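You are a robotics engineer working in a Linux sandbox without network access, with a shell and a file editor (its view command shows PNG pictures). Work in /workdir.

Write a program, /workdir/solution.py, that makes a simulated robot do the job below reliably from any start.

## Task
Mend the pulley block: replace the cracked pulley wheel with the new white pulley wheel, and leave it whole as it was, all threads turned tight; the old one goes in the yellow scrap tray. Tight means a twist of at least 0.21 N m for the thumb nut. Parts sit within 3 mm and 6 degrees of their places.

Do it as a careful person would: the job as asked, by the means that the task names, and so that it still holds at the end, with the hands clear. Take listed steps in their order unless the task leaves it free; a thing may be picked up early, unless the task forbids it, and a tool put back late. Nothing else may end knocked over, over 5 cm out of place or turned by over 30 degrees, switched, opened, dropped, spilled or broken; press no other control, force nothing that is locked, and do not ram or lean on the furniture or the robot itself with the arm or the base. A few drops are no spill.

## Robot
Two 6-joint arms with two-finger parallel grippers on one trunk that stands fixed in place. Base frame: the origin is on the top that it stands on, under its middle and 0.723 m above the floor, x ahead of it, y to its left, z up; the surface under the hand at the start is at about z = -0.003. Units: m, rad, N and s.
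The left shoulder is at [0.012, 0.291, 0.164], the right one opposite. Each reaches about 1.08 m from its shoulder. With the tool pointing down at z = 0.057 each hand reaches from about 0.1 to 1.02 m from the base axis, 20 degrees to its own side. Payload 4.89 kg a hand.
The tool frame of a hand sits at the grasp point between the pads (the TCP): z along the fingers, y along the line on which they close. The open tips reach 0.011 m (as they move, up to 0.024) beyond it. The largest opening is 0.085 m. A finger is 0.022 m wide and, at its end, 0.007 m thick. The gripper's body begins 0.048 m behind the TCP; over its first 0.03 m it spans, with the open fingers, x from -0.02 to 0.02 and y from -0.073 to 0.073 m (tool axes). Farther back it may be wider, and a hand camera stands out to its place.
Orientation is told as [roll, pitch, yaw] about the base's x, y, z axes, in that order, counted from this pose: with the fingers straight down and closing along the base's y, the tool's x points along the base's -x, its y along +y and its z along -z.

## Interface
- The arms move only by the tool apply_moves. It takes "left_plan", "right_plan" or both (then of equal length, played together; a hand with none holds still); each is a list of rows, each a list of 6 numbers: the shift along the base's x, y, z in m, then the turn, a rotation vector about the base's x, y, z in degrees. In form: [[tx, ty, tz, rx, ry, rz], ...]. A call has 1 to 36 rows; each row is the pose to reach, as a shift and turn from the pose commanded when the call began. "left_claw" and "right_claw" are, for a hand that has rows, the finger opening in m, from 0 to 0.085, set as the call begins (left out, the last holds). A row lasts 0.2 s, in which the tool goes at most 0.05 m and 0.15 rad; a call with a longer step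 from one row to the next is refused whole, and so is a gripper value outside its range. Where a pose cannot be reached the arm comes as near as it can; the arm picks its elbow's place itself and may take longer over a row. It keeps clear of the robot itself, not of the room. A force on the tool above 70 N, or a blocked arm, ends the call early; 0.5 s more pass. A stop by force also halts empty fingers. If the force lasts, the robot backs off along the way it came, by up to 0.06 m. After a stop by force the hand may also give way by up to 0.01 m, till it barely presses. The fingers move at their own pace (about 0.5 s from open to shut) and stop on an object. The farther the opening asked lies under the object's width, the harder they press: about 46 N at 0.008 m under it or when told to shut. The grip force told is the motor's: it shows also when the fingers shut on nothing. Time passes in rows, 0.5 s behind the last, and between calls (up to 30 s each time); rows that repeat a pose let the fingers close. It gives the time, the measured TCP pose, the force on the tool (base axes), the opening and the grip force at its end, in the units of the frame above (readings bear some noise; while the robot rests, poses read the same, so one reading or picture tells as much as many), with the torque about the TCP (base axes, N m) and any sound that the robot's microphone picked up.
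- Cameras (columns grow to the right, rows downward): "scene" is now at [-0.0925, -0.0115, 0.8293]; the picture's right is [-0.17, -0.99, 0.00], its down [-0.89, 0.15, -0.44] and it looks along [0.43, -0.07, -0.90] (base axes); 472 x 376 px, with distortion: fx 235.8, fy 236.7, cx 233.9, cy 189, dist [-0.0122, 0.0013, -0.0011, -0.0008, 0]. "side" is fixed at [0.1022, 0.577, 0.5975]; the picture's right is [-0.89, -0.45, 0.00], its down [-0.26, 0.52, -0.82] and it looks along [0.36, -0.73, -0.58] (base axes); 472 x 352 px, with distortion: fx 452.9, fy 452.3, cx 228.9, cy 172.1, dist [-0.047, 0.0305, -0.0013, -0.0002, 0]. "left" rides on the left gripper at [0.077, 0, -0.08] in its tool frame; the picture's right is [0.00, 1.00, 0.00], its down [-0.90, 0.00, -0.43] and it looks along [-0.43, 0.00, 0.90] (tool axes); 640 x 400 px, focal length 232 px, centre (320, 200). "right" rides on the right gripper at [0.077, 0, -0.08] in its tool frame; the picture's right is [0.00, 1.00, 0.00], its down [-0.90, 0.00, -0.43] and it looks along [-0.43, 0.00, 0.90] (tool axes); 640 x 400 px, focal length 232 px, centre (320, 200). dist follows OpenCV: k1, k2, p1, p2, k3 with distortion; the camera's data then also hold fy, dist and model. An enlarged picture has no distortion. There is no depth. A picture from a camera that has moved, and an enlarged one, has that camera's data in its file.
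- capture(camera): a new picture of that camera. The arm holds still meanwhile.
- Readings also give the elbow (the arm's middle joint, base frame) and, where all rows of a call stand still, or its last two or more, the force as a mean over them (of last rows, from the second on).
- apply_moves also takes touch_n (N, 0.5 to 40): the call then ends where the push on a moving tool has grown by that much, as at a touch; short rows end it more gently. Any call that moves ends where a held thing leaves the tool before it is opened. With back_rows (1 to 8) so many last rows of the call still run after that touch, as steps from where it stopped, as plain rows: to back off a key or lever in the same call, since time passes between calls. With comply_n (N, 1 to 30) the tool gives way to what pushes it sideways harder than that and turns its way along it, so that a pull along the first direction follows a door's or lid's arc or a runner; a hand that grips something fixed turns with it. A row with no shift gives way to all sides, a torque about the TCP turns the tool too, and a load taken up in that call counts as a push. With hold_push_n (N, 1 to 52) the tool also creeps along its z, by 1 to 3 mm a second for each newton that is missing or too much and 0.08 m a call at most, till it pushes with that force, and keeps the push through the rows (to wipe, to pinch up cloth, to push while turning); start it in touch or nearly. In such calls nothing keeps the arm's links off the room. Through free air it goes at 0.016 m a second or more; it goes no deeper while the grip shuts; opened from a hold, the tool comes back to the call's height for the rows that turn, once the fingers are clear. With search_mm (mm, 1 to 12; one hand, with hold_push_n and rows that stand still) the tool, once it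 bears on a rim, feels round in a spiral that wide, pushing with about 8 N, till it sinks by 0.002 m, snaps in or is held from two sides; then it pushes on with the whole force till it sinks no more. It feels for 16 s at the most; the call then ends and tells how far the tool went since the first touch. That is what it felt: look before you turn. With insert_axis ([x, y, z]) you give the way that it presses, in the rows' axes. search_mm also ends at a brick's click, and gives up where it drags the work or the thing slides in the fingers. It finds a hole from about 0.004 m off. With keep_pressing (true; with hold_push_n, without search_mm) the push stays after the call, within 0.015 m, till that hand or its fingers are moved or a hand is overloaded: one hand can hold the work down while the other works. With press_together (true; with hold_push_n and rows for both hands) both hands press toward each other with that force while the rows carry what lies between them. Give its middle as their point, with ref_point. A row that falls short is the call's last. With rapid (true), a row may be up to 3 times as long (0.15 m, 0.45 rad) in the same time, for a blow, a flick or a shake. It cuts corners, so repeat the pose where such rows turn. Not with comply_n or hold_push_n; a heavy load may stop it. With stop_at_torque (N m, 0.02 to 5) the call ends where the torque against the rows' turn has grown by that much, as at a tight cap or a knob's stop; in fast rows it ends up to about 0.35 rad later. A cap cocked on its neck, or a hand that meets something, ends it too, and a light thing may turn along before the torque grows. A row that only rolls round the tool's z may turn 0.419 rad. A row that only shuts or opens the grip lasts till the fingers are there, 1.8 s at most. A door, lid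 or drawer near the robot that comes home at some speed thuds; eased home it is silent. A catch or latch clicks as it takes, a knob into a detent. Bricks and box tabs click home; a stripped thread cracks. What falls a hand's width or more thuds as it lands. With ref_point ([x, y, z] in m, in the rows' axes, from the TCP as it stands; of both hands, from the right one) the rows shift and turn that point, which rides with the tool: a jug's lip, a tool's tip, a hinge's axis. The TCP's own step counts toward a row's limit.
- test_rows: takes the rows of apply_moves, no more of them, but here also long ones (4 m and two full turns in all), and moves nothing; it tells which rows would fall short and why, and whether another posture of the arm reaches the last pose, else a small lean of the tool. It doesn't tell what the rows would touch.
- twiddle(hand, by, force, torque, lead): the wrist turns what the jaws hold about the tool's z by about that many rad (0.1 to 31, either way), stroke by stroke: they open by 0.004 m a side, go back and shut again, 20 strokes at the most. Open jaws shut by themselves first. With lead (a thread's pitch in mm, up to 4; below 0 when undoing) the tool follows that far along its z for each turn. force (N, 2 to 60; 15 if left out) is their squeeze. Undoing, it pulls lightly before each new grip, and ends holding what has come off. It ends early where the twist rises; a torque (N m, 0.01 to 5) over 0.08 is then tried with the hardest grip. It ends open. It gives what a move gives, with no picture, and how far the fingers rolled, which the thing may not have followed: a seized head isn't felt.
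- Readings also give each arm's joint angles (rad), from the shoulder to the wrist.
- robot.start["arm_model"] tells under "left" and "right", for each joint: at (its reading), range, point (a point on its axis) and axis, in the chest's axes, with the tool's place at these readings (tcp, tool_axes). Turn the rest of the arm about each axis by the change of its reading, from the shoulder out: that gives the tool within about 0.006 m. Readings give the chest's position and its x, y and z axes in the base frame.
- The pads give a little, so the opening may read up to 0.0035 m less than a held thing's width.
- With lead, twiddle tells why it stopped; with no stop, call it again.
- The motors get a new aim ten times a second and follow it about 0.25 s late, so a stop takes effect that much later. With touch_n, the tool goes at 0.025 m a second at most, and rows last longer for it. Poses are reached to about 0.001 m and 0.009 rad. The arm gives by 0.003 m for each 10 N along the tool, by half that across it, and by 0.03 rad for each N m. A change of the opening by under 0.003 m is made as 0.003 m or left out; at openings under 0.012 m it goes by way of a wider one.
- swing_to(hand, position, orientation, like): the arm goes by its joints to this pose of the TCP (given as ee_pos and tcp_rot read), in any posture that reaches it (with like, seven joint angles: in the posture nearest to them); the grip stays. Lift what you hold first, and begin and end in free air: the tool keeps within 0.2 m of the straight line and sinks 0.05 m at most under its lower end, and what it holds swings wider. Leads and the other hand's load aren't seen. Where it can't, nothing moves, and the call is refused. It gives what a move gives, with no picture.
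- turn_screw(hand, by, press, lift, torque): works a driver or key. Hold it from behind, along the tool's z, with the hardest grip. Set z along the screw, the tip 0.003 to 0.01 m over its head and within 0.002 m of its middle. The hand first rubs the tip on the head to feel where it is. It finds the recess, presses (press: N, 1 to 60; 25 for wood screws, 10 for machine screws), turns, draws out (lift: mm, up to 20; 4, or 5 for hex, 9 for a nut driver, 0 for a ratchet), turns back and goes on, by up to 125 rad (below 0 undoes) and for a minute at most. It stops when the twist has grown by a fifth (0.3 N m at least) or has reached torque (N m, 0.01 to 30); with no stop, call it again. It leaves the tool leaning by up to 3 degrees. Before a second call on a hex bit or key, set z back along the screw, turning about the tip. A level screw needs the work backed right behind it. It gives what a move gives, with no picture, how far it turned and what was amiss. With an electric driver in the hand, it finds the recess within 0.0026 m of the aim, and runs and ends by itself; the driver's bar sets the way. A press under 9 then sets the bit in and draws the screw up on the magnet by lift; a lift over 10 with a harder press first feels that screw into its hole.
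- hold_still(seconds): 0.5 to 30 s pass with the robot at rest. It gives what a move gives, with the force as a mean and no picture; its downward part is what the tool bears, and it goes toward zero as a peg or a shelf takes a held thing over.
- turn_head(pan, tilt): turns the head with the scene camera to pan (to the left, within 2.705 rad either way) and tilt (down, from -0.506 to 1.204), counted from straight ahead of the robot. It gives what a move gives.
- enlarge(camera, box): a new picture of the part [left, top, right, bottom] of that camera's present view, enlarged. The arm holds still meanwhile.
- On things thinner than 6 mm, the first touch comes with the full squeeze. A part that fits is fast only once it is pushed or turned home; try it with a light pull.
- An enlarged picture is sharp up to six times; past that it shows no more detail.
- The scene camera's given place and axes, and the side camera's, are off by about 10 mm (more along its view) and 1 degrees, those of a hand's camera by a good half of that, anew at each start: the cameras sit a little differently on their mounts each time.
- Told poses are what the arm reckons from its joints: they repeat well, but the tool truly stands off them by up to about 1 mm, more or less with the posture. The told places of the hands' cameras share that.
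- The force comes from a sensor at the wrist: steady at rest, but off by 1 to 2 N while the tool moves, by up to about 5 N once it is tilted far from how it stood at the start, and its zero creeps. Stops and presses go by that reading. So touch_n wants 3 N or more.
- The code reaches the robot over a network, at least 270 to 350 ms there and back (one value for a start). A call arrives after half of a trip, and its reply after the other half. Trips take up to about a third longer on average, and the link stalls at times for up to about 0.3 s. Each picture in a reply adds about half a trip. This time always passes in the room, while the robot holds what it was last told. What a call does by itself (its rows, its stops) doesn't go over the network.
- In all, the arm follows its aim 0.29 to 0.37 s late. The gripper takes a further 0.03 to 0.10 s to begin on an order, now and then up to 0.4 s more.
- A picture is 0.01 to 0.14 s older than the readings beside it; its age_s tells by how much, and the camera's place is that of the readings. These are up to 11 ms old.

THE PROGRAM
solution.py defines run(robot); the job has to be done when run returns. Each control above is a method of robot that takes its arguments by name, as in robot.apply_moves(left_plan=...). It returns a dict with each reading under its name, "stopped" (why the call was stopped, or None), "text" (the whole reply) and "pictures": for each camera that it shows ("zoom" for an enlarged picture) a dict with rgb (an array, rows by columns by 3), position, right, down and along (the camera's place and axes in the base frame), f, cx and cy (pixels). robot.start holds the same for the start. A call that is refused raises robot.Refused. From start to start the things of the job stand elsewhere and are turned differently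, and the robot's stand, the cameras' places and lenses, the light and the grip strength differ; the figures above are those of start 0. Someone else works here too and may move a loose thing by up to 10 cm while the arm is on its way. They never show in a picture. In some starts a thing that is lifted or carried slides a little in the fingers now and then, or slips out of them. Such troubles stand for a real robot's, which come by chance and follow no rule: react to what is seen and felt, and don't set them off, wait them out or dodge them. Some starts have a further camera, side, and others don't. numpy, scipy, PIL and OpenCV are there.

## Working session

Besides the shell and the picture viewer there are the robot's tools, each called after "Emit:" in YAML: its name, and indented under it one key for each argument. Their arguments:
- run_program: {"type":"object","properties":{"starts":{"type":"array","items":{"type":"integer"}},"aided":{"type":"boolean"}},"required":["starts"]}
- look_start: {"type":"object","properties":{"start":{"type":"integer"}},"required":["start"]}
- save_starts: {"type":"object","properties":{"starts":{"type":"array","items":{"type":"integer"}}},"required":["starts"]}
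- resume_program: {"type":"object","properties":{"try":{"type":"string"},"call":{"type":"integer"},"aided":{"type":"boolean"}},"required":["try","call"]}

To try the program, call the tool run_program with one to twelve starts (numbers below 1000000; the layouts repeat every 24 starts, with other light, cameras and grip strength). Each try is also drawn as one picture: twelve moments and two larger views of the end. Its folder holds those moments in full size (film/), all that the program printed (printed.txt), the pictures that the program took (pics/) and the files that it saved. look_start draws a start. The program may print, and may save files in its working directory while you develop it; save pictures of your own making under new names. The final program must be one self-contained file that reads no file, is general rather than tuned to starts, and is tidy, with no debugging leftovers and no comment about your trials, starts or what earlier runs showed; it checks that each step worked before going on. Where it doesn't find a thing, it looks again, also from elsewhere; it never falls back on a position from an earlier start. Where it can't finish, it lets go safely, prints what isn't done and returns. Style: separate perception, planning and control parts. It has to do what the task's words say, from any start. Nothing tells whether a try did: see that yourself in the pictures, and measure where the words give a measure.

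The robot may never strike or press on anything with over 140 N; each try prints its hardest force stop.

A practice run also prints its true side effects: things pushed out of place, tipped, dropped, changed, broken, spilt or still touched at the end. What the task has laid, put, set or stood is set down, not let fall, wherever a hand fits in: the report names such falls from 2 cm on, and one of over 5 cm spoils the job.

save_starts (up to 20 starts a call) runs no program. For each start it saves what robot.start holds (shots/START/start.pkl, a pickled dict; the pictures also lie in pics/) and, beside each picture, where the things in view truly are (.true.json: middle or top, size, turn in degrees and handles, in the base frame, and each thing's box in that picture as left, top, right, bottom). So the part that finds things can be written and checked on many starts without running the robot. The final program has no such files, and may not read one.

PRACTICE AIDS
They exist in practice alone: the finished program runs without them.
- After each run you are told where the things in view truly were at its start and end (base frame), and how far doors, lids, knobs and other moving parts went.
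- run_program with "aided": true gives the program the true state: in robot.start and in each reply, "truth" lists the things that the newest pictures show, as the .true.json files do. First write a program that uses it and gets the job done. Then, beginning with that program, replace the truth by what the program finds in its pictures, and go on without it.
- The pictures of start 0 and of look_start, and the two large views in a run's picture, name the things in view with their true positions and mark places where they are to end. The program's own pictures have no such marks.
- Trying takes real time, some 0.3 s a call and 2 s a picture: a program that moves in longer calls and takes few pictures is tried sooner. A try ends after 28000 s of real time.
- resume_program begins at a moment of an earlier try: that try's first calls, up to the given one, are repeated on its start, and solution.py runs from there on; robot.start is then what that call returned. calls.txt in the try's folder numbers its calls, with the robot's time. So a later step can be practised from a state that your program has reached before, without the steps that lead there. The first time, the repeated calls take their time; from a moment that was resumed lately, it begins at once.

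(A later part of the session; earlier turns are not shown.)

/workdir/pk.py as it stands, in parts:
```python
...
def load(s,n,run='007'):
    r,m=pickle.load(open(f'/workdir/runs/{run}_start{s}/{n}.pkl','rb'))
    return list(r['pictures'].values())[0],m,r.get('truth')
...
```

Emit:
run_program:
  starts: [2,4,6,9,11,13,16,17,20,23]
  aided: true

```text
start 2: the program ran to its end; ended at 731 s after 397 calls; force stops 0; side effects: none; picture: runs/009_start2/film.png
truly, at the start (base frame, m): pulley wheel middle [0.219, -0.234, 0.012], turned 137.0 degrees; pulley wheel middle [0.283, -0.065, 0.037], turned -89.0 degrees; pulley cover middle [0.283, -0.065, 0.054], turned -89.0 degrees; distance sleeve middle [0.283, -0.003, 0.028], turned -89.0 degrees; distance sleeve middle [0.284, -0.127, 0.028], turned -89.0 degrees; thumb nut middle [0.283, -0.003, 0.068], turned -89.0 degrees; thumb nut middle [0.284, -0.127, 0.068], turned -89.0 degrees; cracked pulley wheel middle [0.283, -0.065, 0.017], turned -89.0 degrees; yellow scrap tray top [0.412, 0.071, 0.006], turned -89.0 degrees; pulley block leaflet middle [0.623, -0.062, 0.126], turned -89.0 degrees; orange sock middle [0.523, -0.389, 0.012], its own corners (two of the hem, then the upper outer ends) [[0.44, -0.43, 0.003], [0.537, -0.414, 0.019], [0.52, -0.4, -0.001], [0.531, -0.345, -0.001]], the middle of its top edge [0.528, -0.337, 0.023], 38% lying open; orange sock middle [0.284, -0.418, 0.022], its own corners (two of the hem, then the upper outer ends) [[0.252, -0.469, 0.003], [0.317, -0.381, 0.001], [0.28, -0.361, -0.001], [0.334, -0.384, 0.007]], the middle of its top edge [0.31, -0.452, 0.025], 28% lying open; sock tray middle [0.506, -0.388, 0.006], turned -89.0 degrees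; linen tray middle [0.287, -0.415, 0.006], turned -89.0 degrees; scrap tray middle [0.412, 0.071, 0.015], turned -89.0 degrees; napkin middle [0.552, 0.275, 0.01], its own corners [[0.587, 0.247, -0.001], [0.491, 0.232, -0.006], [0.488, 0.318, 0.037], [0.594, 0.273, -0.006]], 25% lying open
truly, at the end (base frame, m): pulley wheel middle [0.219, -0.234, 0.012], turned 137.0 degrees; pulley wheel middle [0.374, -0.174, 0.012], turned -89.0 degrees; pulley cover middle [0.458, -0.111, 0.007], turned -89.0 degrees; distance sleeve middle [0.281, -0.003, 0.028], turned -89.0 degrees; distance sleeve middle [0.283, -0.127, 0.028], turned -90.0 degrees; thumb nut middle [0.372, -0.033, 0.011], turned 1.0 degrees; thumb nut middle [0.283, -0.128, 0.068], turned -65.0 degrees; cracked pulley wheel middle [0.412, 0.07, 0.016], turned -89.0 degrees; yellow scrap tray top [0.412, 0.071, 0.006], turned -89.0 degrees; pulley plate middle [0.282, -0.066, 0.038], turned -89.0 degrees; pulley block board middle [0.353, -0.064, 0.001], turned -89.0 degrees; scrap tray middle [0.412, 0.071, 0.015], turned -89.0 degrees; pulley block leaflet middle [0.623, -0.062, 0.126], turned -89.0 degrees; orange sock middle [0.523, -0.389, 0.012], its own corners (two of the hem, then the upper outer ends) [[0.44, -0.43, 0.003], [0.537, -0.414, 0.019], [0.52, -0.4, -0.001], [0.531, -0.345, -0.001]], the middle of its top edge [0.528, -0.337, 0.023], 38% lying open; sock tray middle [0.506, -0.388, 0.006], turned -89.0 degrees; orange sock middle [0.284, -0.418, 0.022], its own corners (two of the hem, then the upper outer ends) [[0.252, -0.469, 0.003], [0.317, -0.381, 0.001], [0.28, -0.361, -0.001], [0.334, -0.384, 0.007]], the middle of its top edge [0.31, -0.452, 0.025], 28% lying open

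start 4: the program ran to its end; ended at 169 s after 90 calls; force stops 1, the hardest at 119 N; side effects: none; picture: runs/009_start4/film.png
truly, at the start (base frame, m): pulley wheel middle [0.233, -0.046, 0.017], turned 53.0 degrees; pulley wheel middle [0.319, -0.026, 0.042], turned -88.0 degrees; pulley cover middle [0.319, -0.026, 0.059], turned -88.0 degrees; distance sleeve middle [0.316, 0.036, 0.033], turned -88.0 degrees; thumb nut middle [0.316, 0.036, 0.072], turned -88.0 degrees; thumb nut middle [0.321, -0.088, 0.072], turned -88.0 degrees; cracked pulley wheel middle [0.319, -0.026, 0.022], turned -88.0 degrees; yellow scrap tray top [0.443, 0.114, 0.011], turned -88.0 degrees; pulley block leaflet middle [0.658, -0.012, 0.13], turned -88.0 degrees; scrap tray middle [0.443, 0.114, 0.019], turned -88.0 degrees; napkin middle [0.577, 0.323, 0.014], its own corners [[0.613, 0.295, 0.003], [0.517, 0.278, -0.002], [0.512, 0.364, 0.042], [0.619, 0.321, -0.002]], 25% lying open; face cloth middle [0.434, 0.324, 0.022], its own corners [[0.458, 0.273, 0.026], [0.401, 0.319, 0.0], [0.424, 0.261, 0.004], [0.54, 0.339, 0.0]], 24% lying open; orange sock middle [0.568, -0.342, 0.017], its own corners (two of the hem, then the upper outer ends) [[0.486, -0.386, 0.007], [0.583, -0.367, 0.024], [0.565, -0.353, 0.003], [0.575, -0.298, 0.003]], the middle of its top edge [0.572, -0.29, 0.028], 38% lying open; sock tray middle [0.551, -0.342, 0.01], turned -88.0 degrees; pulley block board middle [0.389, -0.023, 0.005], turned -88.0 degrees; orange sock middle [0.33, -0.379, 0.026], its own corners (two of the hem, then the upper outer ends) [[0.3, -0.43, 0.007], [0.361, -0.34, 0.006], [0.324, -0.321, 0.003], [0.379, -0.343, 0.012]], the middle of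 its top edge [0.357, -0.411, 0.03], 28% lying open
truly, at the end (base frame, m): pulley wheel middle [0.233, -0.046, 0.017], turned 53.0 degrees; pulley wheel middle [0.319, -0.026, 0.042], turned -88.0 degrees; pulley cover middle [0.319, -0.026, 0.059], turned -88.0 degrees; distance sleeve middle [0.317, 0.036, 0.033], turned -88.0 degrees; distance sleeve middle [0.322, -0.088, 0.033], turned -88.0 degrees; thumb nut middle [0.384, 0.013, 0.015], turned -125.0 degrees; thumb nut middle [0.322, -0.088, 0.072], turned -88.0 degrees; cracked pulley wheel middle [0.319, -0.026, 0.022], turned -88.0 degrees; yellow scrap tray top [0.443, 0.114, 0.011], turned -88.0 degrees; pulley block board middle [0.389, -0.023, 0.005], turned -88.0 degrees; pulley plate middle [0.319, -0.026, 0.042], turned -88.0 degrees; scrap tray middle [0.443, 0.114, 0.019], turned -88.0 degrees; pulley block leaflet middle [0.658, -0.012, 0.13], turned -88.0 degrees; face cloth middle [0.434, 0.324, 0.022], its own corners [[0.458, 0.273, 0.026], [0.401, 0.319, 0.0], [0.424, 0.261, 0.004], [0.54, 0.339, 0.0]], 24% lying open; tea towel middle [0.278, 0.309, 0.016], its own corners [[0.297, 0.356, 0.031], [0.24, 0.331, -0.001], [0.176, 0.239, 0.015], [0.347, 0.228, -0.001]], 22% lying open; orange sock middle [0.33, -0.379, 0.026], its own corners (two of the hem, then the upper outer ends) [[0.3, -0.43, 0.007], [0.361, -0.34, 0.006], [0.324, -0.321, 0.003], [0.379, -0.343, 0.012]], the middle of its top edge [0.357, -0.411, 0.03], 28% lying open

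start 6: the program ran to its end; ended at 172 s after 90 calls; force stops 1, the hardest at 105 N; side effects: none; picture: runs/009_start6/film.png
truly, at the start (base frame, m): pulley wheel middle [0.237, -0.057, 0.015], turned -161.0 degrees; pulley wheel middle [0.312, 0.033, 0.04], turned -88.0 degrees; pulley cover middle [0.312, 0.033, 0.057], turned -88.0 degrees; distance sleeve middle [0.31, 0.095, 0.031], turned -88.0 degrees; thumb nut middle [0.31, 0.095, 0.071], turned -88.0 degrees; thumb nut middle [0.315, -0.029, 0.071], turned -88.0 degrees; cracked pulley wheel middle [0.312, 0.033, 0.02], turned -88.0 degrees; yellow scrap tray top [0.436, 0.173, 0.009], turned -88.0 degrees; orange sock middle [0.562, -0.283, 0.015], its own corners (two of the hem, then the upper outer ends) [[0.48, -0.327, 0.006], [0.577, -0.308, 0.023], [0.559, -0.294, 0.002], [0.569, -0.239, 0.002]], the middle of its top edge [0.565, -0.231, 0.027], 38% lying open; sock tray middle [0.545, -0.283, 0.009], turned -88.0 degrees; napkin middle [0.57, 0.382, 0.013], its own corners [[0.605, 0.354, 0.002], [0.51, 0.337, -0.003], [0.504, 0.423, 0.04], [0.612, 0.38, -0.003]], 25% lying open; pulley block leaflet middle [0.652, 0.047, 0.129], turned -88.0 degrees; orange sock middle [0.324, -0.32, 0.025], its own corners (two of the hem, then the upper outer ends) [[0.294, -0.371, 0.006], [0.355, -0.282, 0.004], [0.318, -0.262, 0.002], [0.373, -0.284, 0.011]], the middle of its top edge [0.351, -0.353, 0.028], 28% lying open; linen tray middle [0.326, -0.317, 0.009], turned -88.0 degrees; face cloth middle [0.427, 0.383, 0.02], its own corners [[0.451, 0.332, 0.025], [0.393, 0.378, -0.001], [0.417, 0.32, 0.002], [0.532, 0.398, -0.001]], 24% lying open; scrap tray middle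 [0.436, 0.173, 0.018], turned -88.0 degrees
truly, at the end (base frame, m): pulley wheel middle [0.237, -0.057, 0.015], turned -161.0 degrees; pulley wheel middle [0.312, 0.032, 0.04], turned -87.0 degrees; pulley cover middle [0.312, 0.033, 0.057], turned -88.0 degrees; distance sleeve middle [0.309, 0.094, 0.031], turned -88.0 degrees; distance sleeve middle [0.315, -0.029, 0.031], turned -88.0 degrees; thumb nut middle [0.448, 0.085, 0.014], turned 11.0 degrees; thumb nut middle [0.315, -0.029, 0.071], turned -87.0 degrees; cracked pulley wheel middle [0.312, 0.033, 0.02], turned -87.0 degrees; yellow scrap tray top [0.436, 0.173, 0.009], turned -88.0 degrees; pulley block board middle [0.382, 0.036, 0.004], turned -88.0 degrees; pulley plate middle [0.312, 0.033, 0.041], turned -88.0 degrees; scrap tray middle [0.436, 0.173, 0.018], turned -88.0 degrees; pulley block leaflet middle [0.652, 0.047, 0.129], turned -88.0 degrees; face cloth middle [0.427, 0.383, 0.02], its own corners [[0.451, 0.332, 0.025], [0.393, 0.378, -0.001], [0.417, 0.32, 0.002], [0.532, 0.398, -0.001]], 24% lying open; tea towel middle [0.27, 0.367, 0.015], its own corners [[0.29, 0.414, 0.029], [0.233, 0.39, -0.003], [0.169, 0.298, 0.013], [0.34, 0.287, -0.003]], 22% lying open; orange sock middle [0.324, -0.32, 0.025], its own corners (two of the hem, then the upper outer ends) [[0.294, -0.371, 0.006], [0.355, -0.282, 0.004], [0.318, -0.262, 0.002], [0.373, -0.284, 0.011]], the middle of its top edge [0.351, -0.353, 0.028], 28% lying open

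start 9: the program ran to its end; ended at 698 s after 383 calls; force stops 0; side effects: none; picture: runs/009_start9/film.png
truly, at the start (base frame, m): pulley wheel middle [0.358, -0.103, 0.016], turned -60.0 degrees; pulley wheel middle [0.283, 0.072, 0.041], turned -94.0 degrees; pulley cover middle [0.283, 0.072, 0.058], turned -94.0 degrees; distance sleeve middle [0.288, 0.134, 0.032], turned -94.0 degrees; distance sleeve middle [0.279, 0.01, 0.032], turned -94.0 degrees; thumb nut middle [0.288, 0.134, 0.071], turned -94.0 degrees; thumb nut middle [0.279, 0.01, 0.071], turned -94.0 degrees; cracked pulley wheel middle [0.283, 0.072, 0.021], turned -94.0 degrees; yellow scrap tray top [0.423, 0.197, 0.01], turned -94.0 degrees; napkin middle [0.579, 0.389, 0.014], its own corners [[0.611, 0.358, 0.002], [0.515, 0.351, -0.002], [0.519, 0.437, 0.041], [0.621, 0.383, -0.002]], 25% lying open; face cloth middle [0.437, 0.407, 0.021], its own corners [[0.455, 0.353, 0.025], [0.403, 0.406, 0.0], [0.42, 0.345, 0.003], [0.543, 0.409, 0.0]], 24% lying open; scrap tray middle [0.423, 0.197, 0.019], turned -94.0 degrees; pulley block leaflet middle [0.622, 0.047, 0.13], turned -94.0 degrees; orange sock middle [0.495, -0.271, 0.016], its own corners (two of the hem, then the upper outer ends) [[0.409, -0.305, 0.007], [0.508, -0.297, 0.023], [0.491, -0.281, 0.003], [0.507, -0.227, 0.002]], the middle of its top edge [0.505, -0.219, 0.027], 38% lying open; sock tray middle [0.479, -0.268, 0.01], turned -94.0 degrees; tea towel middle [0.28, 0.409, 0.015], its own corners [[0.305, 0.453, 0.03], [0.245, 0.435, -0.002], [0.171, 0.351, 0.014], [0.34, 0.321, -0.002]], 22% lying open
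truly, at the end (base frame, m): pulley wheel middle [0.283, 0.072, 0.021], turned -60.0 degrees; pulley wheel middle [0.283, 0.072, 0.041], turned -94.0 degrees; pulley cover middle [0.283, 0.072, 0.058], turned -95.0 degrees; distance sleeve middle [0.288, 0.134, 0.032], turned -94.0 degrees; distance sleeve middle [0.278, 0.011, 0.032], turned -95.0 degrees; thumb nut middle [0.288, 0.134, 0.071], turned 148.0 degrees; thumb nut middle [0.278, 0.011, 0.071], turned -125.0 degrees; cracked pulley wheel middle [0.423, 0.197, 0.02], turned -94.0 degrees; yellow scrap tray top [0.423, 0.197, 0.01], turned -94.0 degrees; pulley plate middle [0.283, 0.072, 0.042], turned -95.0 degrees; pulley block board middle [0.353, 0.067, 0.005], turned -94.0 degrees; scrap tray middle [0.423, 0.197, 0.019], turned -94.0 degrees; pulley block leaflet middle [0.622, 0.047, 0.13], turned -94.0 degrees; orange sock middle [0.495, -0.271, 0.016], its own corners (two of the hem, then the upper outer ends) [[0.409, -0.305, 0.007], [0.508, -0.297, 0.023], [0.491, -0.281, 0.003], [0.507, -0.227, 0.002]], the middle of its top edge [0.505, -0.219, 0.027], 38% lying open; sock tray middle [0.479, -0.268, 0.01], turned -94.0 degrees; tea towel middle [0.28, 0.409, 0.015], its own corners [[0.305, 0.453, 0.03], [0.245, 0.435, -0.002], [0.171, 0.351, 0.014], [0.34, 0.321, -0.002]], 22% lying open

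start 11: the program ran to its end; ended at 718 s after 397 calls; force stops 0; side effects: none; picture: runs/009_start11/film.png
truly, at the start (base frame, m): pulley wheel middle [0.395, -0.064, 0.01], turned -92.0 degrees; pulley wheel middle [0.326, 0.007, 0.035], turned -96.0 degrees; pulley cover middle [0.326, 0.007, 0.052], turned -96.0 degrees; distance sleeve middle [0.333, 0.069, 0.026], turned -96.0 degrees; distance sleeve middle [0.319, -0.055, 0.026], turned -96.0 degrees; thumb nut middle [0.333, 0.069, 0.066], turned -96.0 degrees; thumb nut middle [0.319, -0.055, 0.066], turned -96.0 degrees; cracked pulley wheel middle [0.326, 0.007, 0.015], turned -96.0 degrees; yellow scrap tray top [0.471, 0.126, 0.004], turned -96.0 degrees; scrap tray middle [0.471, 0.126, 0.013], turned -96.0 degrees; orange sock middle [0.524, -0.344, 0.01], its own corners (two of the hem, then the upper outer ends) [[0.437, -0.375, 0.001], [0.536, -0.371, 0.018], [0.52, -0.354, -0.003], [0.538, -0.301, -0.003]], the middle of its top edge [0.536, -0.293, 0.022], 38% lying open; pulley block leaflet middle [0.664, -0.031, 0.124], turned -96.0 degrees; face cloth middle [0.493, 0.335, 0.015], its own corners [[0.509, 0.281, 0.02], [0.459, 0.335, -0.006], [0.474, 0.274, -0.003], [0.6, 0.334, -0.006]], 24% lying open; napkin middle [0.634, 0.312, 0.008], its own corners [[0.665, 0.28, -0.003], [0.568, 0.277, -0.008], [0.576, 0.363, 0.035], [0.676, 0.304, -0.008]], 25% lying open; sock tray middle [0.508, -0.341, 0.004], turned -96.0 degrees; pulley block board middle [0.396, -0.001, -0.001], turned -96.0 degrees
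truly, at the end (base frame, m): pulley wheel middle [0.395, -0.064, 0.01], turned -92.0 degrees; pulley wheel middle [0.311, -0.142, 0.01], turned -96.0 degrees; pulley cover middle [0.495, -0.061, 0.005], turned -96.0 degrees; distance sleeve middle [0.332, 0.069, 0.026], turned -96.0 degrees; distance sleeve middle [0.318, -0.054, 0.026], turned -97.0 degrees; thumb nut middle [0.419, 0.027, 0.009], turned -6.0 degrees; thumb nut middle [0.319, -0.054, 0.066], turned 151.0 degrees; cracked pulley wheel middle [0.471, 0.126, 0.014], turned -96.0 degrees; yellow scrap tray top [0.471, 0.126, 0.004], turned -96.0 degrees; pulley plate middle [0.326, 0.007, 0.036], turned -96.0 degrees; pulley block board middle [0.396, -0.001, -0.001], turned -96.0 degrees; scrap tray middle [0.471, 0.126, 0.013], turned -96.0 degrees; pulley block leaflet middle [0.668, -0.033, 0.124], turned -96.0 degrees; orange sock middle [0.524, -0.344, 0.01], its own corners (two of the hem, then the upper outer ends) [[0.437, -0.375, 0.001], [0.536, -0.371, 0.018], [0.52, -0.354, -0.003], [0.538, -0.301, -0.003]], the middle of its top edge [0.536, -0.293, 0.022], 38% lying open; sock tray middle [0.508, -0.341, 0.004], turned -96.0 degrees; orange sock middle [0.284, -0.344, 0.02], its own corners (two of the hem, then the upper outer ends) [[0.246, -0.39, 0.001], [0.321, -0.311, -0.001], [0.287, -0.286, -0.003], [0.338, -0.316, 0.006]], the middle of its top edge [0.306, -0.38, 0.023], 28% lying open

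start 13: the program ran to its end; ended at 717 s after 397 calls; force stops 0; side effects: none; picture: runs/009_start13/film.png
truly, at the start (base frame, m): pulley wheel middle [0.364, -0.084, 0.015], turned 145.0 degrees; pulley wheel middle [0.275, -0.07, 0.04], turned -91.0 degrees; pulley cover middle [0.275, -0.07, 0.057], turned -91.0 degrees; distance sleeve middle [0.276, -0.008, 0.031], turned -91.0 degrees; thumb nut middle [0.276, -0.008, 0.071], turned -91.0 degrees; thumb nut middle [0.274, -0.132, 0.071], turned -91.0 degrees; cracked pulley wheel middle [0.275, -0.07, 0.02], turned -91.0 degrees; yellow scrap tray top [0.408, 0.062, 0.009], turned -91.0 degrees; pulley block leaflet middle [0.614, -0.077, 0.129], turned -91.0 degrees; orange sock middle [0.504, -0.401, 0.015], its own corners (two of the hem, then the upper outer ends) [[0.42, -0.439, 0.006], [0.518, -0.427, 0.023], [0.501, -0.412, 0.002], [0.514, -0.357, 0.002]], the middle of its top edge [0.511, -0.349, 0.027], 38% lying open; scrap tray middle [0.408, 0.062, 0.018], turned -91.0 degrees; napkin middle [0.554, 0.262, 0.013], its own corners [[0.588, 0.233, 0.002], [0.491, 0.221, -0.003], [0.491, 0.307, 0.04], [0.596, 0.258, -0.003]], 25% lying open; sock tray middle [0.488, -0.399, 0.009], turned -91.0 degrees; face cloth middle [0.411, 0.272, 0.02], its own corners [[0.432, 0.22, 0.025], [0.378, 0.27, -0.001], [0.397, 0.21, 0.002], [0.517, 0.28, -0.001]], 24% lying open; pulley block board middle [0.345, -0.071, 0.004], turned -91.0 degrees; pulley plate middle [0.275, -0.07, 0.041], turned -91.0 degrees
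truly, at the end (base frame, m): pulley wheel middle [0.364, -0.084, 0.015], turned 145.0 degrees; pulley wheel middle [0.273, -0.221, 0.015], turned -91.0 degrees; pulley cover middle [0.449, -0.123, 0.01], turned -91.0 degrees; distance sleeve middle [0.275, -0.008, 0.031], turned -91.0 degrees; distance sleeve middle [0.273, -0.132, 0.031], turned -92.0 degrees; thumb nut middle [0.363, -0.182, 0.014], turned -1.0 degrees; thumb nut middle [0.273, -0.132, 0.071], turned -17.0 degrees; cracked pulley wheel middle [0.408, 0.061, 0.019], turned -91.0 degrees; yellow scrap tray top [0.408, 0.062, 0.009], turned -91.0 degrees; pulley plate middle [0.274, -0.07, 0.041], turned -91.0 degrees; pulley block board middle [0.345, -0.071, 0.004], turned -91.0 degrees; scrap tray middle [0.408, 0.062, 0.018], turned -91.0 degrees; pulley block leaflet middle [0.618, -0.079, 0.129], turned -91.0 degrees; orange sock middle [0.504, -0.401, 0.015], its own corners (two of the hem, then the upper outer ends) [[0.42, -0.439, 0.006], [0.518, -0.427, 0.023], [0.501, -0.412, 0.002], [0.514, -0.357, 0.002]], the middle of its top edge [0.511, -0.349, 0.027], 38% lying open; sock tray middle [0.488, -0.399, 0.009], turned -91.0 degrees; orange sock middle [0.264, -0.423, 0.025], its own corners (two of the hem, then the upper outer ends) [[0.231, -0.472, 0.006], [0.298, -0.387, 0.004], [0.262, -0.365, 0.002], [0.316, -0.39, 0.011]], the middle of its top edge [0.29, -0.457, 0.028], 28% lying open

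start 16: the program ran to its end; ended at 159 s after 90 calls; force stops 1, the hardest at 98 N; side effects: none; picture: runs/009_start16/film.png
truly, at the start (base frame, m): pulley wheel middle [0.199, -0.064, 0.018], turned -156.0 degrees; pulley wheel middle [0.281, -0.079, 0.043], turned -88.0 degrees; pulley cover middle [0.281, -0.079, 0.06], turned -88.0 degrees; distance sleeve middle [0.279, -0.017, 0.034], turned -88.0 degrees; distance sleeve middle [0.282, -0.141, 0.034], turned -88.0 degrees; thumb nut middle [0.279, -0.017, 0.073], turned -88.0 degrees; thumb nut middle [0.282, -0.141, 0.073], turned -88.0 degrees; cracked pulley wheel middle [0.281, -0.079, 0.023], turned -88.0 degrees; yellow scrap tray top [0.407, 0.059, 0.012], turned -88.0 degrees; pulley block leaflet middle [0.62, -0.071, 0.131], turned -88.0 degrees; orange sock middle [0.526, -0.399, 0.018], its own corners (two of the hem, then the upper outer ends) [[0.444, -0.442, 0.008], [0.541, -0.424, 0.025], [0.523, -0.41, 0.004], [0.533, -0.355, 0.004]], the middle of its top edge [0.53, -0.347, 0.029], 38% lying open; sock tray middle [0.509, -0.399, 0.011], turned -88.0 degrees; scrap tray middle [0.407, 0.059, 0.02], turned -88.0 degrees; napkin middle [0.544, 0.265, 0.015], its own corners [[0.579, 0.237, 0.004], [0.483, 0.221, -0.001], [0.479, 0.307, 0.043], [0.586, 0.263, -0.001]], 25% lying open; pulley block board middle [0.351, -0.078, 0.006], turned -88.0 degrees; orange sock middle [0.287, -0.433, 0.027], its own corners (two of the hem, then the upper outer ends) [[0.257, -0.484, 0.008], [0.319, -0.395, 0.007], [0.283, -0.375, 0.004], [0.337, -0.398, 0.013]], the middle of its top edge [0.314, -0.466, 0.031], 28% lying open
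truly, at the end (base frame, m): pulley wheel middle [0.199, -0.064, 0.018], turned -156.0 degrees; pulley wheel middle [0.28, -0.079, 0.043], turned -88.0 degrees; pulley cover middle [0.28, -0.079, 0.06], turned -89.0 degrees; distance sleeve middle [0.278, -0.017, 0.034], turned -89.0 degrees; distance sleeve middle [0.282, -0.141, 0.034], turned -89.0 degrees; thumb nut middle [0.34, -0.02, 0.016], turned -29.0 degrees; thumb nut middle [0.282, -0.141, 0.073], turned -88.0 degrees; cracked pulley wheel middle [0.28, -0.079, 0.023], turned -88.0 degrees; yellow scrap tray top [0.407, 0.059, 0.012], turned -88.0 degrees; pulley plate middle [0.28, -0.079, 0.043], turned -88.0 degrees; pulley block board middle [0.351, -0.078, 0.006], turned -88.0 degrees; scrap tray middle [0.407, 0.059, 0.02], turned -88.0 degrees; pulley block leaflet middle [0.62, -0.071, 0.131], turned -88.0 degrees; tea towel middle [0.244, 0.255, 0.017], its own corners [[0.264, 0.302, 0.032], [0.207, 0.278, 0.0], [0.142, 0.187, 0.016], [0.312, 0.174, 0.0]], 22% lying open; face cloth middle [0.401, 0.269, 0.023], its own corners [[0.424, 0.217, 0.027], [0.367, 0.264, 0.001], [0.39, 0.205, 0.005], [0.506, 0.282, 0.001]], 24% lying open; orange sock middle [0.526, -0.399, 0.018], its own corners (two of the hem, then the upper outer ends) [[0.444, -0.442, 0.008], [0.541, -0.424, 0.025], [0.523, -0.41, 0.004], [0.533, -0.355, 0.004]], the middle of its top edge [0.53, -0.347, 0.029], 38% lying open

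start 17: the program ran to its end; ended at 726 s after 383 calls; force stops 0; side effects: none; picture: runs/009_start17/film.png
truly, at the start (base frame, m): pulley wheel middle [0.317, -0.125, 0.01], turned 128.0 degrees; pulley wheel middle [0.287, 0.059, 0.035], turned -89.0 degrees; pulley cover middle [0.287, 0.059, 0.052], turned -89.0 degrees; distance sleeve middle [0.286, 0.121, 0.026], turned -89.0 degrees; distance sleeve middle [0.289, -0.003, 0.026], turned -89.0 degrees; thumb nut middle [0.286, 0.121, 0.066], turned -89.0 degrees; thumb nut middle [0.289, -0.003, 0.066], turned -89.0 degrees; cracked pulley wheel middle [0.287, 0.059, 0.015], turned -89.0 degrees; yellow scrap tray top [0.415, 0.197, 0.004], turned -89.0 degrees; face cloth middle [0.41, 0.406, 0.015], its own corners [[0.433, 0.355, 0.02], [0.376, 0.402, -0.006], [0.399, 0.343, -0.003], [0.516, 0.419, -0.006]], 24% lying open; orange sock middle [0.53, -0.263, 0.01], its own corners (two of the hem, then the upper outer ends) [[0.447, -0.304, 0.001], [0.545, -0.288, 0.018], [0.527, -0.273, -0.003], [0.538, -0.219, -0.003]], the middle of its top edge [0.535, -0.211, 0.022], 38% lying open; scrap tray middle [0.415, 0.197, 0.013], turned -89.0 degrees; napkin middle [0.553, 0.402, 0.008], its own corners [[0.588, 0.374, -0.003], [0.492, 0.358, -0.008], [0.489, 0.444, 0.035], [0.595, 0.4, -0.008]], 25% lying open; sock tray middle [0.513, -0.262, 0.004], turned -89.0 degrees; pulley block leaflet middle [0.627, 0.065, 0.124], turned -89.0 degrees; tea towel middle [0.253, 0.394, 0.01], its own corners [[0.274, 0.441, 0.024], [0.216, 0.417, -0.008], [0.151, 0.327, 0.008], [0.321, 0.312, -0.008]], 22% lying open
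truly, at the end (base frame, m): pulley wheel middle [0.291, -0.078, 0.01], turned 129.0 degrees; pulley wheel middle [0.287, 0.059, 0.015], turned -89.0 degrees; pulley cover middle [0.287, 0.059, 0.052], turned -89.0 degrees; distance sleeve middle [0.287, 0.121, 0.026], turned -89.0 degrees; distance sleeve middle [0.288, -0.003, 0.026], turned -89.0 degrees; thumb nut middle [0.287, 0.121, 0.066], turned -143.0 degrees; thumb nut middle [0.288, -0.003, 0.066], turned -122.0 degrees; cracked pulley wheel middle [0.415, 0.197, 0.014], turned -89.0 degrees; yellow scrap tray top [0.415, 0.197, 0.004], turned -89.0 degrees; pulley plate middle [0.287, 0.059, 0.036], turned -89.0 degrees; pulley block board middle [0.357, 0.06, -0.001], turned -89.0 degrees; scrap tray middle [0.415, 0.197, 0.013], turned -89.0 degrees; pulley block leaflet middle [0.627, 0.065, 0.124], turned -89.0 degrees; orange sock middle [0.53, -0.263, 0.01], its own corners (two of the hem, then the upper outer ends) [[0.447, -0.304, 0.001], [0.545, -0.288, 0.018], [0.527, -0.273, -0.003], [0.538, -0.219, -0.003]], the middle of its top edge [0.535, -0.211, 0.022], 38% lying open; sock tray middle [0.513, -0.262, 0.004], turned -89.0 degrees; orange sock middle [0.291, -0.294, 0.02], its own corners (two of the hem, then the upper outer ends) [[0.26, -0.345, 0.001], [0.323, -0.256, -0.001], [0.287, -0.236, -0.003], [0.341, -0.26, 0.006]], the middle of its top edge [0.318, -0.327, 0.023], 28% lying open

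start 20: the program ran to its end; ended at 168 s after 90 calls; force stops 1, the hardest at 84 N; side effects: none; picture: runs/009_start20/film.png
truly, at the start (base frame, m): pulley wheel middle [0.208, 0.071, 0.009], turned -143.0 degrees; pulley wheel middle [0.31, 0.027, 0.034], turned -85.0 degrees; pulley cover middle [0.31, 0.027, 0.051], turned -85.0 degrees; distance sleeve middle [0.304, 0.088, 0.025], turned -85.0 degrees; distance sleeve middle [0.315, -0.035, 0.025], turned -85.0 degrees; thumb nut middle [0.304, 0.088, 0.065], turned -85.0 degrees; thumb nut middle [0.315, -0.035, 0.065], turned -85.0 degrees; cracked pulley wheel middle [0.31, 0.027, 0.014], turned -85.0 degrees; yellow scrap tray top [0.427, 0.173, 0.003], turned -85.0 degrees; orange sock middle [0.575, -0.276, 0.009], its own corners (two of the hem, then the upper outer ends) [[0.496, -0.324, 0.0], [0.592, -0.3, 0.016], [0.573, -0.287, -0.004], [0.58, -0.232, -0.004]], the middle of its top edge [0.576, -0.224, 0.02], 38% lying open; napkin middle [0.549, 0.388, 0.007], its own corners [[0.586, 0.363, -0.004], [0.491, 0.34, -0.009], [0.481, 0.426, 0.034], [0.591, 0.389, -0.009]], 25% lying open; sock tray middle [0.559, -0.277, 0.003], turned -85.0 degrees; pulley block leaflet middle [0.648, 0.058, 0.123], turned -85.0 degrees; face cloth middle [0.406, 0.382, 0.014], its own corners [[0.432, 0.332, 0.019], [0.373, 0.375, -0.007], [0.399, 0.318, -0.004], [0.51, 0.402, -0.007]], 24% lying open; scrap tray middle [0.427, 0.173, 0.012], turned -85.0 degrees; orange sock middle [0.34, -0.326, 0.019], its own corners (two of the hem, then the upper outer ends) [[0.313, -0.378, 0.0], [0.369, -0.285, -0.002], [0.331, -0.268, -0.004], [0.387, -0.287, 0.004]], the middle of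 its top edge [0.369, -0.357, 0.022], 28% lying open
truly, at the end (base frame, m): pulley wheel middle [0.208, 0.071, 0.009], turned -143.0 degrees; pulley wheel middle [0.311, 0.027, 0.034], turned -85.0 degrees; pulley cover middle [0.311, 0.027, 0.051], turned -85.0 degrees; distance sleeve middle [0.305, 0.089, 0.025], turned -85.0 degrees; distance sleeve middle [0.316, -0.035, 0.025], turned -85.0 degrees; thumb nut middle [0.357, 0.088, 0.008], turned -21.0 degrees; thumb nut middle [0.316, -0.035, 0.065], turned -84.0 degrees; cracked pulley wheel middle [0.311, 0.027, 0.014], turned -85.0 degrees; yellow scrap tray top [0.427, 0.173, 0.003], turned -85.0 degrees; pulley block board middle [0.38, 0.033, -0.002], turned -85.0 degrees; pulley plate middle [0.311, 0.027, 0.035], turned -85.0 degrees; scrap tray middle [0.427, 0.173, 0.012], turned -85.0 degrees; pulley block leaflet middle [0.648, 0.058, 0.123], turned -85.0 degrees; face cloth middle [0.406, 0.382, 0.014], its own corners [[0.432, 0.332, 0.019], [0.373, 0.375, -0.007], [0.399, 0.318, -0.004], [0.51, 0.402, -0.007]], 24% lying open; tea towel middle [0.251, 0.358, 0.009], its own corners [[0.268, 0.406, 0.023], [0.212, 0.378, -0.009], [0.153, 0.283, 0.007], [0.324, 0.281, -0.009]], 22% lying open; orange sock middle [0.34, -0.326, 0.019], its own corners (two of the hem, then the upper outer ends) [[0.313, -0.378, 0.0], [0.369, -0.285, -0.002], [0.331, -0.268, -0.004], [0.387, -0.287, 0.004]], the middle of its top edge [0.369, -0.357, 0.022], 28% lying open

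start 23: the program ran to its end; ended at 161 s after 90 calls; force stops 1, the hardest at 114 N; side effects: none; picture: runs/009_start23/film.png
truly, at the start (base frame, m): pulley wheel middle [0.373, -0.271, 0.014], turned -9.0 degrees; pulley wheel middle [0.33, -0.103, 0.039], turned -87.0 degrees; pulley cover middle [0.33, -0.103, 0.056], turned -87.0 degrees; distance sleeve middle [0.326, -0.041, 0.03], turned -87.0 degrees; thumb nut middle [0.326, -0.041, 0.069], turned -87.0 degrees; thumb nut middle [0.333, -0.165, 0.069], turned -87.0 degrees; cracked pulley wheel middle [0.33, -0.103, 0.019], turned -87.0 degrees; yellow scrap tray top [0.452, 0.04, 0.008], turned -87.0 degrees; orange sock middle [0.584, -0.415, 0.014], its own corners (two of the hem, then the upper outer ends) [[0.504, -0.46, 0.005], [0.6, -0.439, 0.021], [0.582, -0.426, 0.001], [0.591, -0.37, 0.0]], the middle of its top edge [0.587, -0.362, 0.025], 38% lying open; sock tray middle [0.568, -0.414, 0.008], turned -87.0 degrees; orange sock middle [0.347, -0.456, 0.024], its own corners (two of the hem, then the upper outer ends) [[0.318, -0.507, 0.005], [0.378, -0.417, 0.003], [0.341, -0.398, 0.001], [0.396, -0.419, 0.009]], the middle of its top edge [0.375, -0.488, 0.027], 28% lying open; pulley block leaflet middle [0.669, -0.083, 0.128], turned -87.0 degrees; linen tray middle [0.35, -0.452, 0.008], turned -87.0 degrees; scrap tray middle [0.452, 0.04, 0.017], turned -87.0 degrees; napkin middle [0.582, 0.25, 0.012], its own corners [[0.618, 0.223, 0.0], [0.523, 0.204, -0.004], [0.516, 0.29, 0.039], [0.624, 0.249, -0.004]], 25% lying open; face cloth middle [0.439, 0.249, 0.019], its own corners [[0.463, 0.198, 0.023], [0.405, 0.244, -0.002], [0.43, 0.186, 0.001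], [0.544, 0.266, -0.002]], 24% lying open
truly, at the end (base frame, m): pulley wheel middle [0.374, -0.271, 0.014], turned -9.0 degrees; pulley wheel middle [0.33, -0.103, 0.039], turned -87.0 degrees; pulley cover middle [0.33, -0.103, 0.056], turned -87.0 degrees; distance sleeve middle [0.327, -0.041, 0.03], turned -87.0 degrees; distance sleeve middle [0.334, -0.165, 0.03], turned -87.0 degrees; thumb nut middle [0.38, -0.042, 0.013], turned -14.0 degrees; thumb nut middle [0.334, -0.165, 0.069], turned -86.0 degrees; cracked pulley wheel middle [0.33, -0.103, 0.019], turned -87.0 degrees; yellow scrap tray top [0.452, 0.04, 0.008], turned -87.0 degrees; pulley plate middle [0.33, -0.103, 0.04], turned -87.0 degrees; pulley block board middle [0.4, -0.099, 0.003], turned -87.0 degrees; scrap tray middle [0.452, 0.04, 0.017], turned -87.0 degrees; pulley block leaflet middle [0.669, -0.083, 0.128], turned -87.0 degrees; face cloth middle [0.439, 0.249, 0.019], its own corners [[0.463, 0.198, 0.023], [0.405, 0.244, -0.002], [0.43, 0.186, 0.001], [0.544, 0.266, -0.002]], 24% lying open; tea towel middle [0.283, 0.231, 0.013], its own corners [[0.301, 0.278, 0.028], [0.244, 0.253, -0.004], [0.183, 0.16, 0.012], [0.353, 0.151, -0.004]], 22% lying open; orange sock middle [0.347, -0.456, 0.024], its own corners (two of the hem, then the upper outer ends) [[0.318, -0.507, 0.005], [0.378, -0.417, 0.003], [0.341, -0.398, 0.001], [0.396, -0.419, 0.009]], the middle of its top edge [0.375, -0.488, 0.027], 28% lying open
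```

```bash
cd /workdir; grep  "^real\|MOVED\|LOST" runs/009*/log.txt; grep -B3 ODD runs/009*/log.txt | cut -c1-330
```

```text
runs/009_start11/log.txt:real 793.3677499294281
runs/009_start13/log.txt:real 786.8151462078094
runs/009_start16/log.txt:LOST
runs/009_start17/log.txt:real 933.3662869930267
runs/009_start2/log.txt:real 835.468019247055
runs/009_start20/log.txt:LOST
runs/009_start23/log.txt:LOST
runs/009_start4/log.txt:LOST
runs/009_start6/log.txt:LOST
runs/009_start9/log.txt:real 979.5128197669983
runs/009_start16/log.txt- go [ 0.2788 -0.017   0.1323] 146.9 [0.2783, -0.0167, 0.1316] [0.002, -0.003, 1.606] F [0.0, 0.5, -0.8] M [-0.08, 0.0, 0.0] w 0.0281 34.1 | []
runs/009_start16/log.txt- go [ 0.3699 -0.0459  0.1323] 149.8 [0.2993, -0.0214, 0.132] [0.007, 0.002, 2.26] F [0.2, 0.1, -0.9] M [-0.02, 0.04, 0.01] w 0.0281 34.1 | ['left hand out of reach, approached as far as the arm can: row 6 (row 6: joint 6 at its end (1 is at the shoulder); short by 0.004 m and 0.157 rad)']
runs/009_start16/log.txt- go [ 0.3699 -0.0459  0.0393] 152.4 [0.3006, -0.0222, 0.0874] [0.032, 0.004, 2.253] F [0.0, 1.0, 4.3] M [0.0, 0.12, -0.01] w 0.0281 34.0 | ['stops so far: 1, the hardest at 98 N', 'stopped in row 4 (left hand): the force on the tool passed its limit at 98 N (the readings are from after the stop); the com
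runs/009_start16/log.txt:ODD time_s: 152.4
--
runs/009_start20/log.txt- go [0.3046 0.0888 0.124 ] 154.2 [0.3048, 0.0891, 0.1238] [0.005, 0.005, 1.655] F [0.0, -0.4, -1.0] M [0.05, 0.01, 0.0] w 0.0281 42.3 | []
runs/009_start20/log.txt- go [0.397  0.0647 0.124 ] 157.8 [0.3299, 0.0837, 0.1235] [0.007, 0.003, 2.483] F [0.0, -0.2, 0.0] M [0.02, 0.0, 0.01] w 0.0281 42.8 | ['left hand out of reach, approached as far as the arm can: row 7 (row 7: joint 6 at its end (1 is at the shoulder); short by 0.003 m and 0.122 rad)']
runs/009_start20/log.txt- go [0.397  0.0647 0.031 ] 160.7 [0.3312, 0.0841, 0.0789] [0.037, -0.002, 2.478] F [-2.2, 0.4, 5.1] M [0.1, 0.15, -0.04] w 0.0281 43.0 | ['stops so far: 1, the hardest at 84 N', 'stopped in row 4 (left hand): the force on the tool passed its limit at 84 N (the readings are from after the stop); the comma
runs/009_start20/log.txt:ODD time_s: 160.7
--
runs/009_start23/log.txt- go [ 0.3268 -0.0411  0.1288] 148.1 [0.3267, -0.0412, 0.1286] [0.002, 0.003, 1.623] F [0.5, -0.8, -1.0] M [0.12, 0.08, -0.01] w 0.0281 39.7 | []
runs/009_start23/log.txt- go [ 0.4183 -0.0683  0.1288] 151.1 [0.3487, -0.045, 0.1282] [0.004, 0.002, 2.292] F [-1.3, -0.3, -0.4] M [0.03, -0.18, -0.01] w 0.0276 38.5 | ['left hand out of reach, approached as far as the arm can: row 6 (row 6: joint 6 at its end (1 is at the shoulder); short by 0.004 m and 0.157 rad)']
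runs/009_start23/log.txt- go [ 0.4183 -0.0683  0.0358] 153.8 [0.35, -0.0452, 0.0837] [0.038, 0.0, 2.285] F [-0.9, -0.5, 2.9] M [-0.11, 0.17, 0.02] w 0.0276 38.6 | ['stops so far: 1, the hardest at 114 N', 'stopped in row 4 (left hand): the force on the tool passed its limit at 114 N (the readings are from after the stop); the co
runs/009_start23/log.txt:ODD time_s: 153.8
--
runs/009_start4/log.txt- go [0.3168 0.036  0.1314] 155.8 [0.3164, 0.0361, 0.1306] [0.005, 0.001, 1.609] F [0.2, -0.1, -0.4] M [0.01, 0.02, 0.0] w 0.0279 38.8 | []
runs/009_start4/log.txt- go [0.4079 0.0071 0.1314] 159.1 [0.3407, 0.0299, 0.131] [0.007, 0.0, 2.4] F [-0.4, -0.3, -0.3] M [0.04, -0.05, 0.0] w 0.0279 38.4 | ['left hand out of reach, approached as far as the arm can: row 7 (row 7: joint 6 at its end (1 is at the shoulder); short by 0.004 m and 0.157 rad)']
runs/009_start4/log.txt- go [0.4079 0.0071 0.0384] 162.2 [0.3434, 0.0304, 0.0863] [0.033, -0.002, 2.394] F [2.3, 0.5, 5.2] M [-0.05, 0.02, 0.04] w 0.0279 38.9 | ['stops so far: 1, the hardest at 119 N', 'stopped in row 4 (left hand): the force on the tool passed its limit at 119 N (the readings are from after the stop); the comm
runs/009_start4/log.txt:ODD time_s: 162.2
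--
runs/009_start6/log.txt- go [0.3098 0.095  0.1304] 157.5 [0.3105, 0.0948, 0.1301] [0.004, 0.002, 1.608] F [-0.1, 0.4, -0.3] M [-0.06, -0.01, 0.0] w 0.028 40.4 | []
runs/009_start6/log.txt- go [0.4009 0.0661 0.1304] 161.2 [0.3363, 0.0875, 0.1299] [0.004, 0.002, 2.499] F [0.3, 0.5, 0.2] M [-0.09, 0.05, 0.01] w 0.028 40.5 | ['left hand out of reach, approached as far as the arm can: row 7 (row 7: joint 6 at its end (1 is at the shoulder); short by 0.002 m and 0.07 rad)']
runs/009_start6/log.txt- go [0.4009 0.0661 0.0374] 164.4 [0.3383, 0.0874, 0.0852] [0.033, -0.009, 2.491] F [-1.2, 1.7, 5.8] M [-0.11, 0.12, 0.01] w 0.028 40.0 | ['stops so far: 1, the hardest at 105 N', 'stopped in row 4 (left hand): the force on the tool passed its limit at 105 N (the readings are from after the stop); the comm
runs/009_start6/log.txt:ODD time_s: 164.4
```

```bash
cd /workdir; for s in 11 13; do grep -m1 "out of reach" runs/009_start$s/log.txt | cut -c1-300; done; grep -n "0.317  -0.125\|0.317 -0.125" -A1 runs/009_start17/log.txt | cut -c1-170; python3 - <<'E'
import pickle,glob,numpy as np
from scipy.spatial.transform import Rotation as Rot
D=np.diag([-1,1,-1.])
for d in sorted(glob.glob('runs/00[79]_*')):
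    out=[]
    for n in ['nut0_held','nut0_held2','nut1_held','nut1_held2','cover_held','cover_held2','blue_held','blue_held2','old_held','old_held2','new_held3','blue_held3','cover_held3','nut0_held3','nut1_held3']:
        try: r,m=pickle.load(open(f'{d}/{n}.pkl','rb'))
        except: continue
        p=np.array(m['left_ee_pos']);R=Rot.from_euler('xyz',m['left_tcp_rot']).as_matrix()@D
        c=[t for t in r['truth'] if 'centre' in t and np.linalg.norm(t['centre']-p)<0.035]
        out.append(n[:2]+(','.join(map(str,np.round(R.T@(c[0]['centre']-p)*1000).astype(int)))+f"t{c[0]['tilt']}" if c else '-'))
    print(d[5:],' '.join(out))
E
```

```text
 go [ 0.395  -0.064   0.1205] 373.2 [0.3918, -0.0485, 0.1464] [0.0, -0.002, 2.34] F [0.1, 0.0, 0.3] M [-0.01, 0.0, 0.0] w 0.0848 0.1 | ['left hand out of reach, approached as far as the arm can: row 19 (row 19: joint 6 at its end (1 is at the shoulder); short by 0.007 m and 0.14 rad)']
 go [ 0.364  -0.084   0.1253] 371.8 [0.3549, -0.0796, 0.1582] [0.004, 0.0, 2.26] F [0.0, -0.3, 1.0] M [0.06, 0.02, 0.03] w 0.0851 0.1 | ['left hand out of reach, approached as far as the arm can: row 18 (row 18: joint 6 at its end (1 is at the shoulder); short by 0.007 m and 0.175 rad)']
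166: go [ 0.317  -0.125   0.1206] 390.1 [0.3159, -0.1247, 0.1202] [0.0, 0.002, -1.555] F [-0.3, 0.5, 0.4] M [-0.06, -0.05, 0.04] w 0.0848 0.0 | []
167: go [ 0.317  -0.125   0.0856] 391.6 [0.3164, -0.125, 0.0854] [0.0, 0.002, -1.555] F [0.1, 0.1, 0.3] M [0.0, 0.01, 0.03] w 0.0848 0.0 | []
168: go [ 0.317  -0.125   0.0239] 395.2 [0.3167, -0.1252, 0.0234] [0.0, 0.002, -1.555] F [-0.6, -0.1, -0.1] M [0.01, -0.1, 0.03] w 0.0619 0.0 | []
169-grip 0.04 396.7 [0.3167, -0.1252, 0.0235] [0.0, 0.002, -1.553] F [0.0, 0.2, 0.4] M [-0.03, -0.02, 0.04] w 0.04 0.0 | []
170: go [ 0.317  -0.125   0.1156] 398.5 [0.3164, -0.1249, 0.1156] [0.0, 0.002, -1.553] F [-0.6, -0.6, -0.6] M [0.09, -0.08, 0.01] w 0.04 0.1 | []
171- go [0.287  0.059  0.1156] 400.8 [0.2861, 0.0587, 0.1155] [0.0, 0.0, -1.555] F [-0.4, -0.5, 0.3] M [0.07, -0.06, 0.02] w 0.04 0.1 | []
007_start1 nu0,0,16t0 nu0,0,17t0 nu0,0,17t0 nu0,0,17t0 co1,0,20t0 co1,0,20t0 bl0,0,13t0 bl1,0,13t0 ol1,0,14t0 ol0,-1,13t0 ne0,0,13t0 bl0,0,13t0 co1,0,24t0 nu0,0,18t0 nu1,0,18t0
007_start14 nu0,0,17t0 nu0,0,17t0 nu1,0,17t0 nu0,0,18t0 co1,0,20t0 co1,0,19t0 bl1,0,13t0 bl1,0,13t0 ol0,0,14t0 ol0,0,14t0 ne1,0,13t0 bl0,0,13t0 co1,0,24t0 nu-1,0,18t0 nu0,0,18t0
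007_start5 nu0,0,17t0 nu1,0,17t0 nu0,0,17t0 nu1,0,17t0 co0,1,19t0 co0,0,18t0 bl0,0,13t0 bl0,0,13t0 ol0,0,13t0 ol0,0,14t0 ne- bl- co- nu- nu0,0,17t0
007_start8 nu0,0,17t0 nu0,-1,17t0 nu0,1,18t0 nu0,-1,18t0 co0,-1,20t0 co-2,-2,20t0 bl-1,-1,14t0 bl-1,-1,13t0 ol-1,0,14t0 ol-2,-1,14t0 ne0,-1,13t0 bl-1,0,13t0 co0,0,20t0 nu0,0,17t0 nu-1,-1,18t0
009_start11 nu0,0,17t0 nu0,0,17t0 nu0,0,17t0 nu1,1,17t0 co1,0,20t0 co0,0,19t0 bl0,0,14t0 bl0,0,14t0 ol0,0,13t0 ol0,0,14t0 ne- bl- co- nu- nu0,0,18t0
009_start13 nu-1,0,18t0 nu-1,0,18t0 nu0,0,17t0 nu-1,0,17t0 co-1,1,20t0 co0,0,20t0 bl0,0,13t0 bl-1,1,14t0 ol-1,0,14t0 ol-1,0,14t0 ne- bl- co- nu- nu0,0,18t0
009_start16 nu0,0,18t0 nu0,0,17t1
009_start17 nu0,0,17t0 nu0,0,17t0 nu0,0,18t0 nu1,0,17t0 co0,0,20t0 co0,0,20t0 bl0,0,13t0 bl0,1,14t0 ol-1,0,13t0 ol-1,0,14t0 ne- bl-1,0,13t0 co1,0,21t0 nu-1,0,18t0 nu0,0,17t0
009_start2 nu1,1,18t0 nu1,0,18t0 nu0,1,17t0 nu0,-1,17t0 co0,-1,20t0 co1,-1,20t0 bl0,-1,14t0 bl0,0,13t0 ol0,-1,14t0 ol-1,-1,14t0 ne- bl- co- nu- nu0,0,18t0
009_start20 nu0,0,18t0 nu0,0,17t0
009_start23 nu0,1,18t0 nu0,0,16t0
009_start4 nu0,-1,17t0 nu0,0,16t0
009_start6 nu0,0,17t0 nu0,1,18t0
009_start9 nu-1,-1,18t0 nu0,0,18t0 nu-1,0,17t0 nu0,0,17t0 co0,0,20t0 co0,0,25t0 bl0,0,13t0 bl0,0,14t0 ol0,0,14t0 ol0,0,13t0 ne0,0,14t0 bl1,0,14t0 co0,1,20t0 nu-1,0,17t0 nu-1,1,18t0
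```

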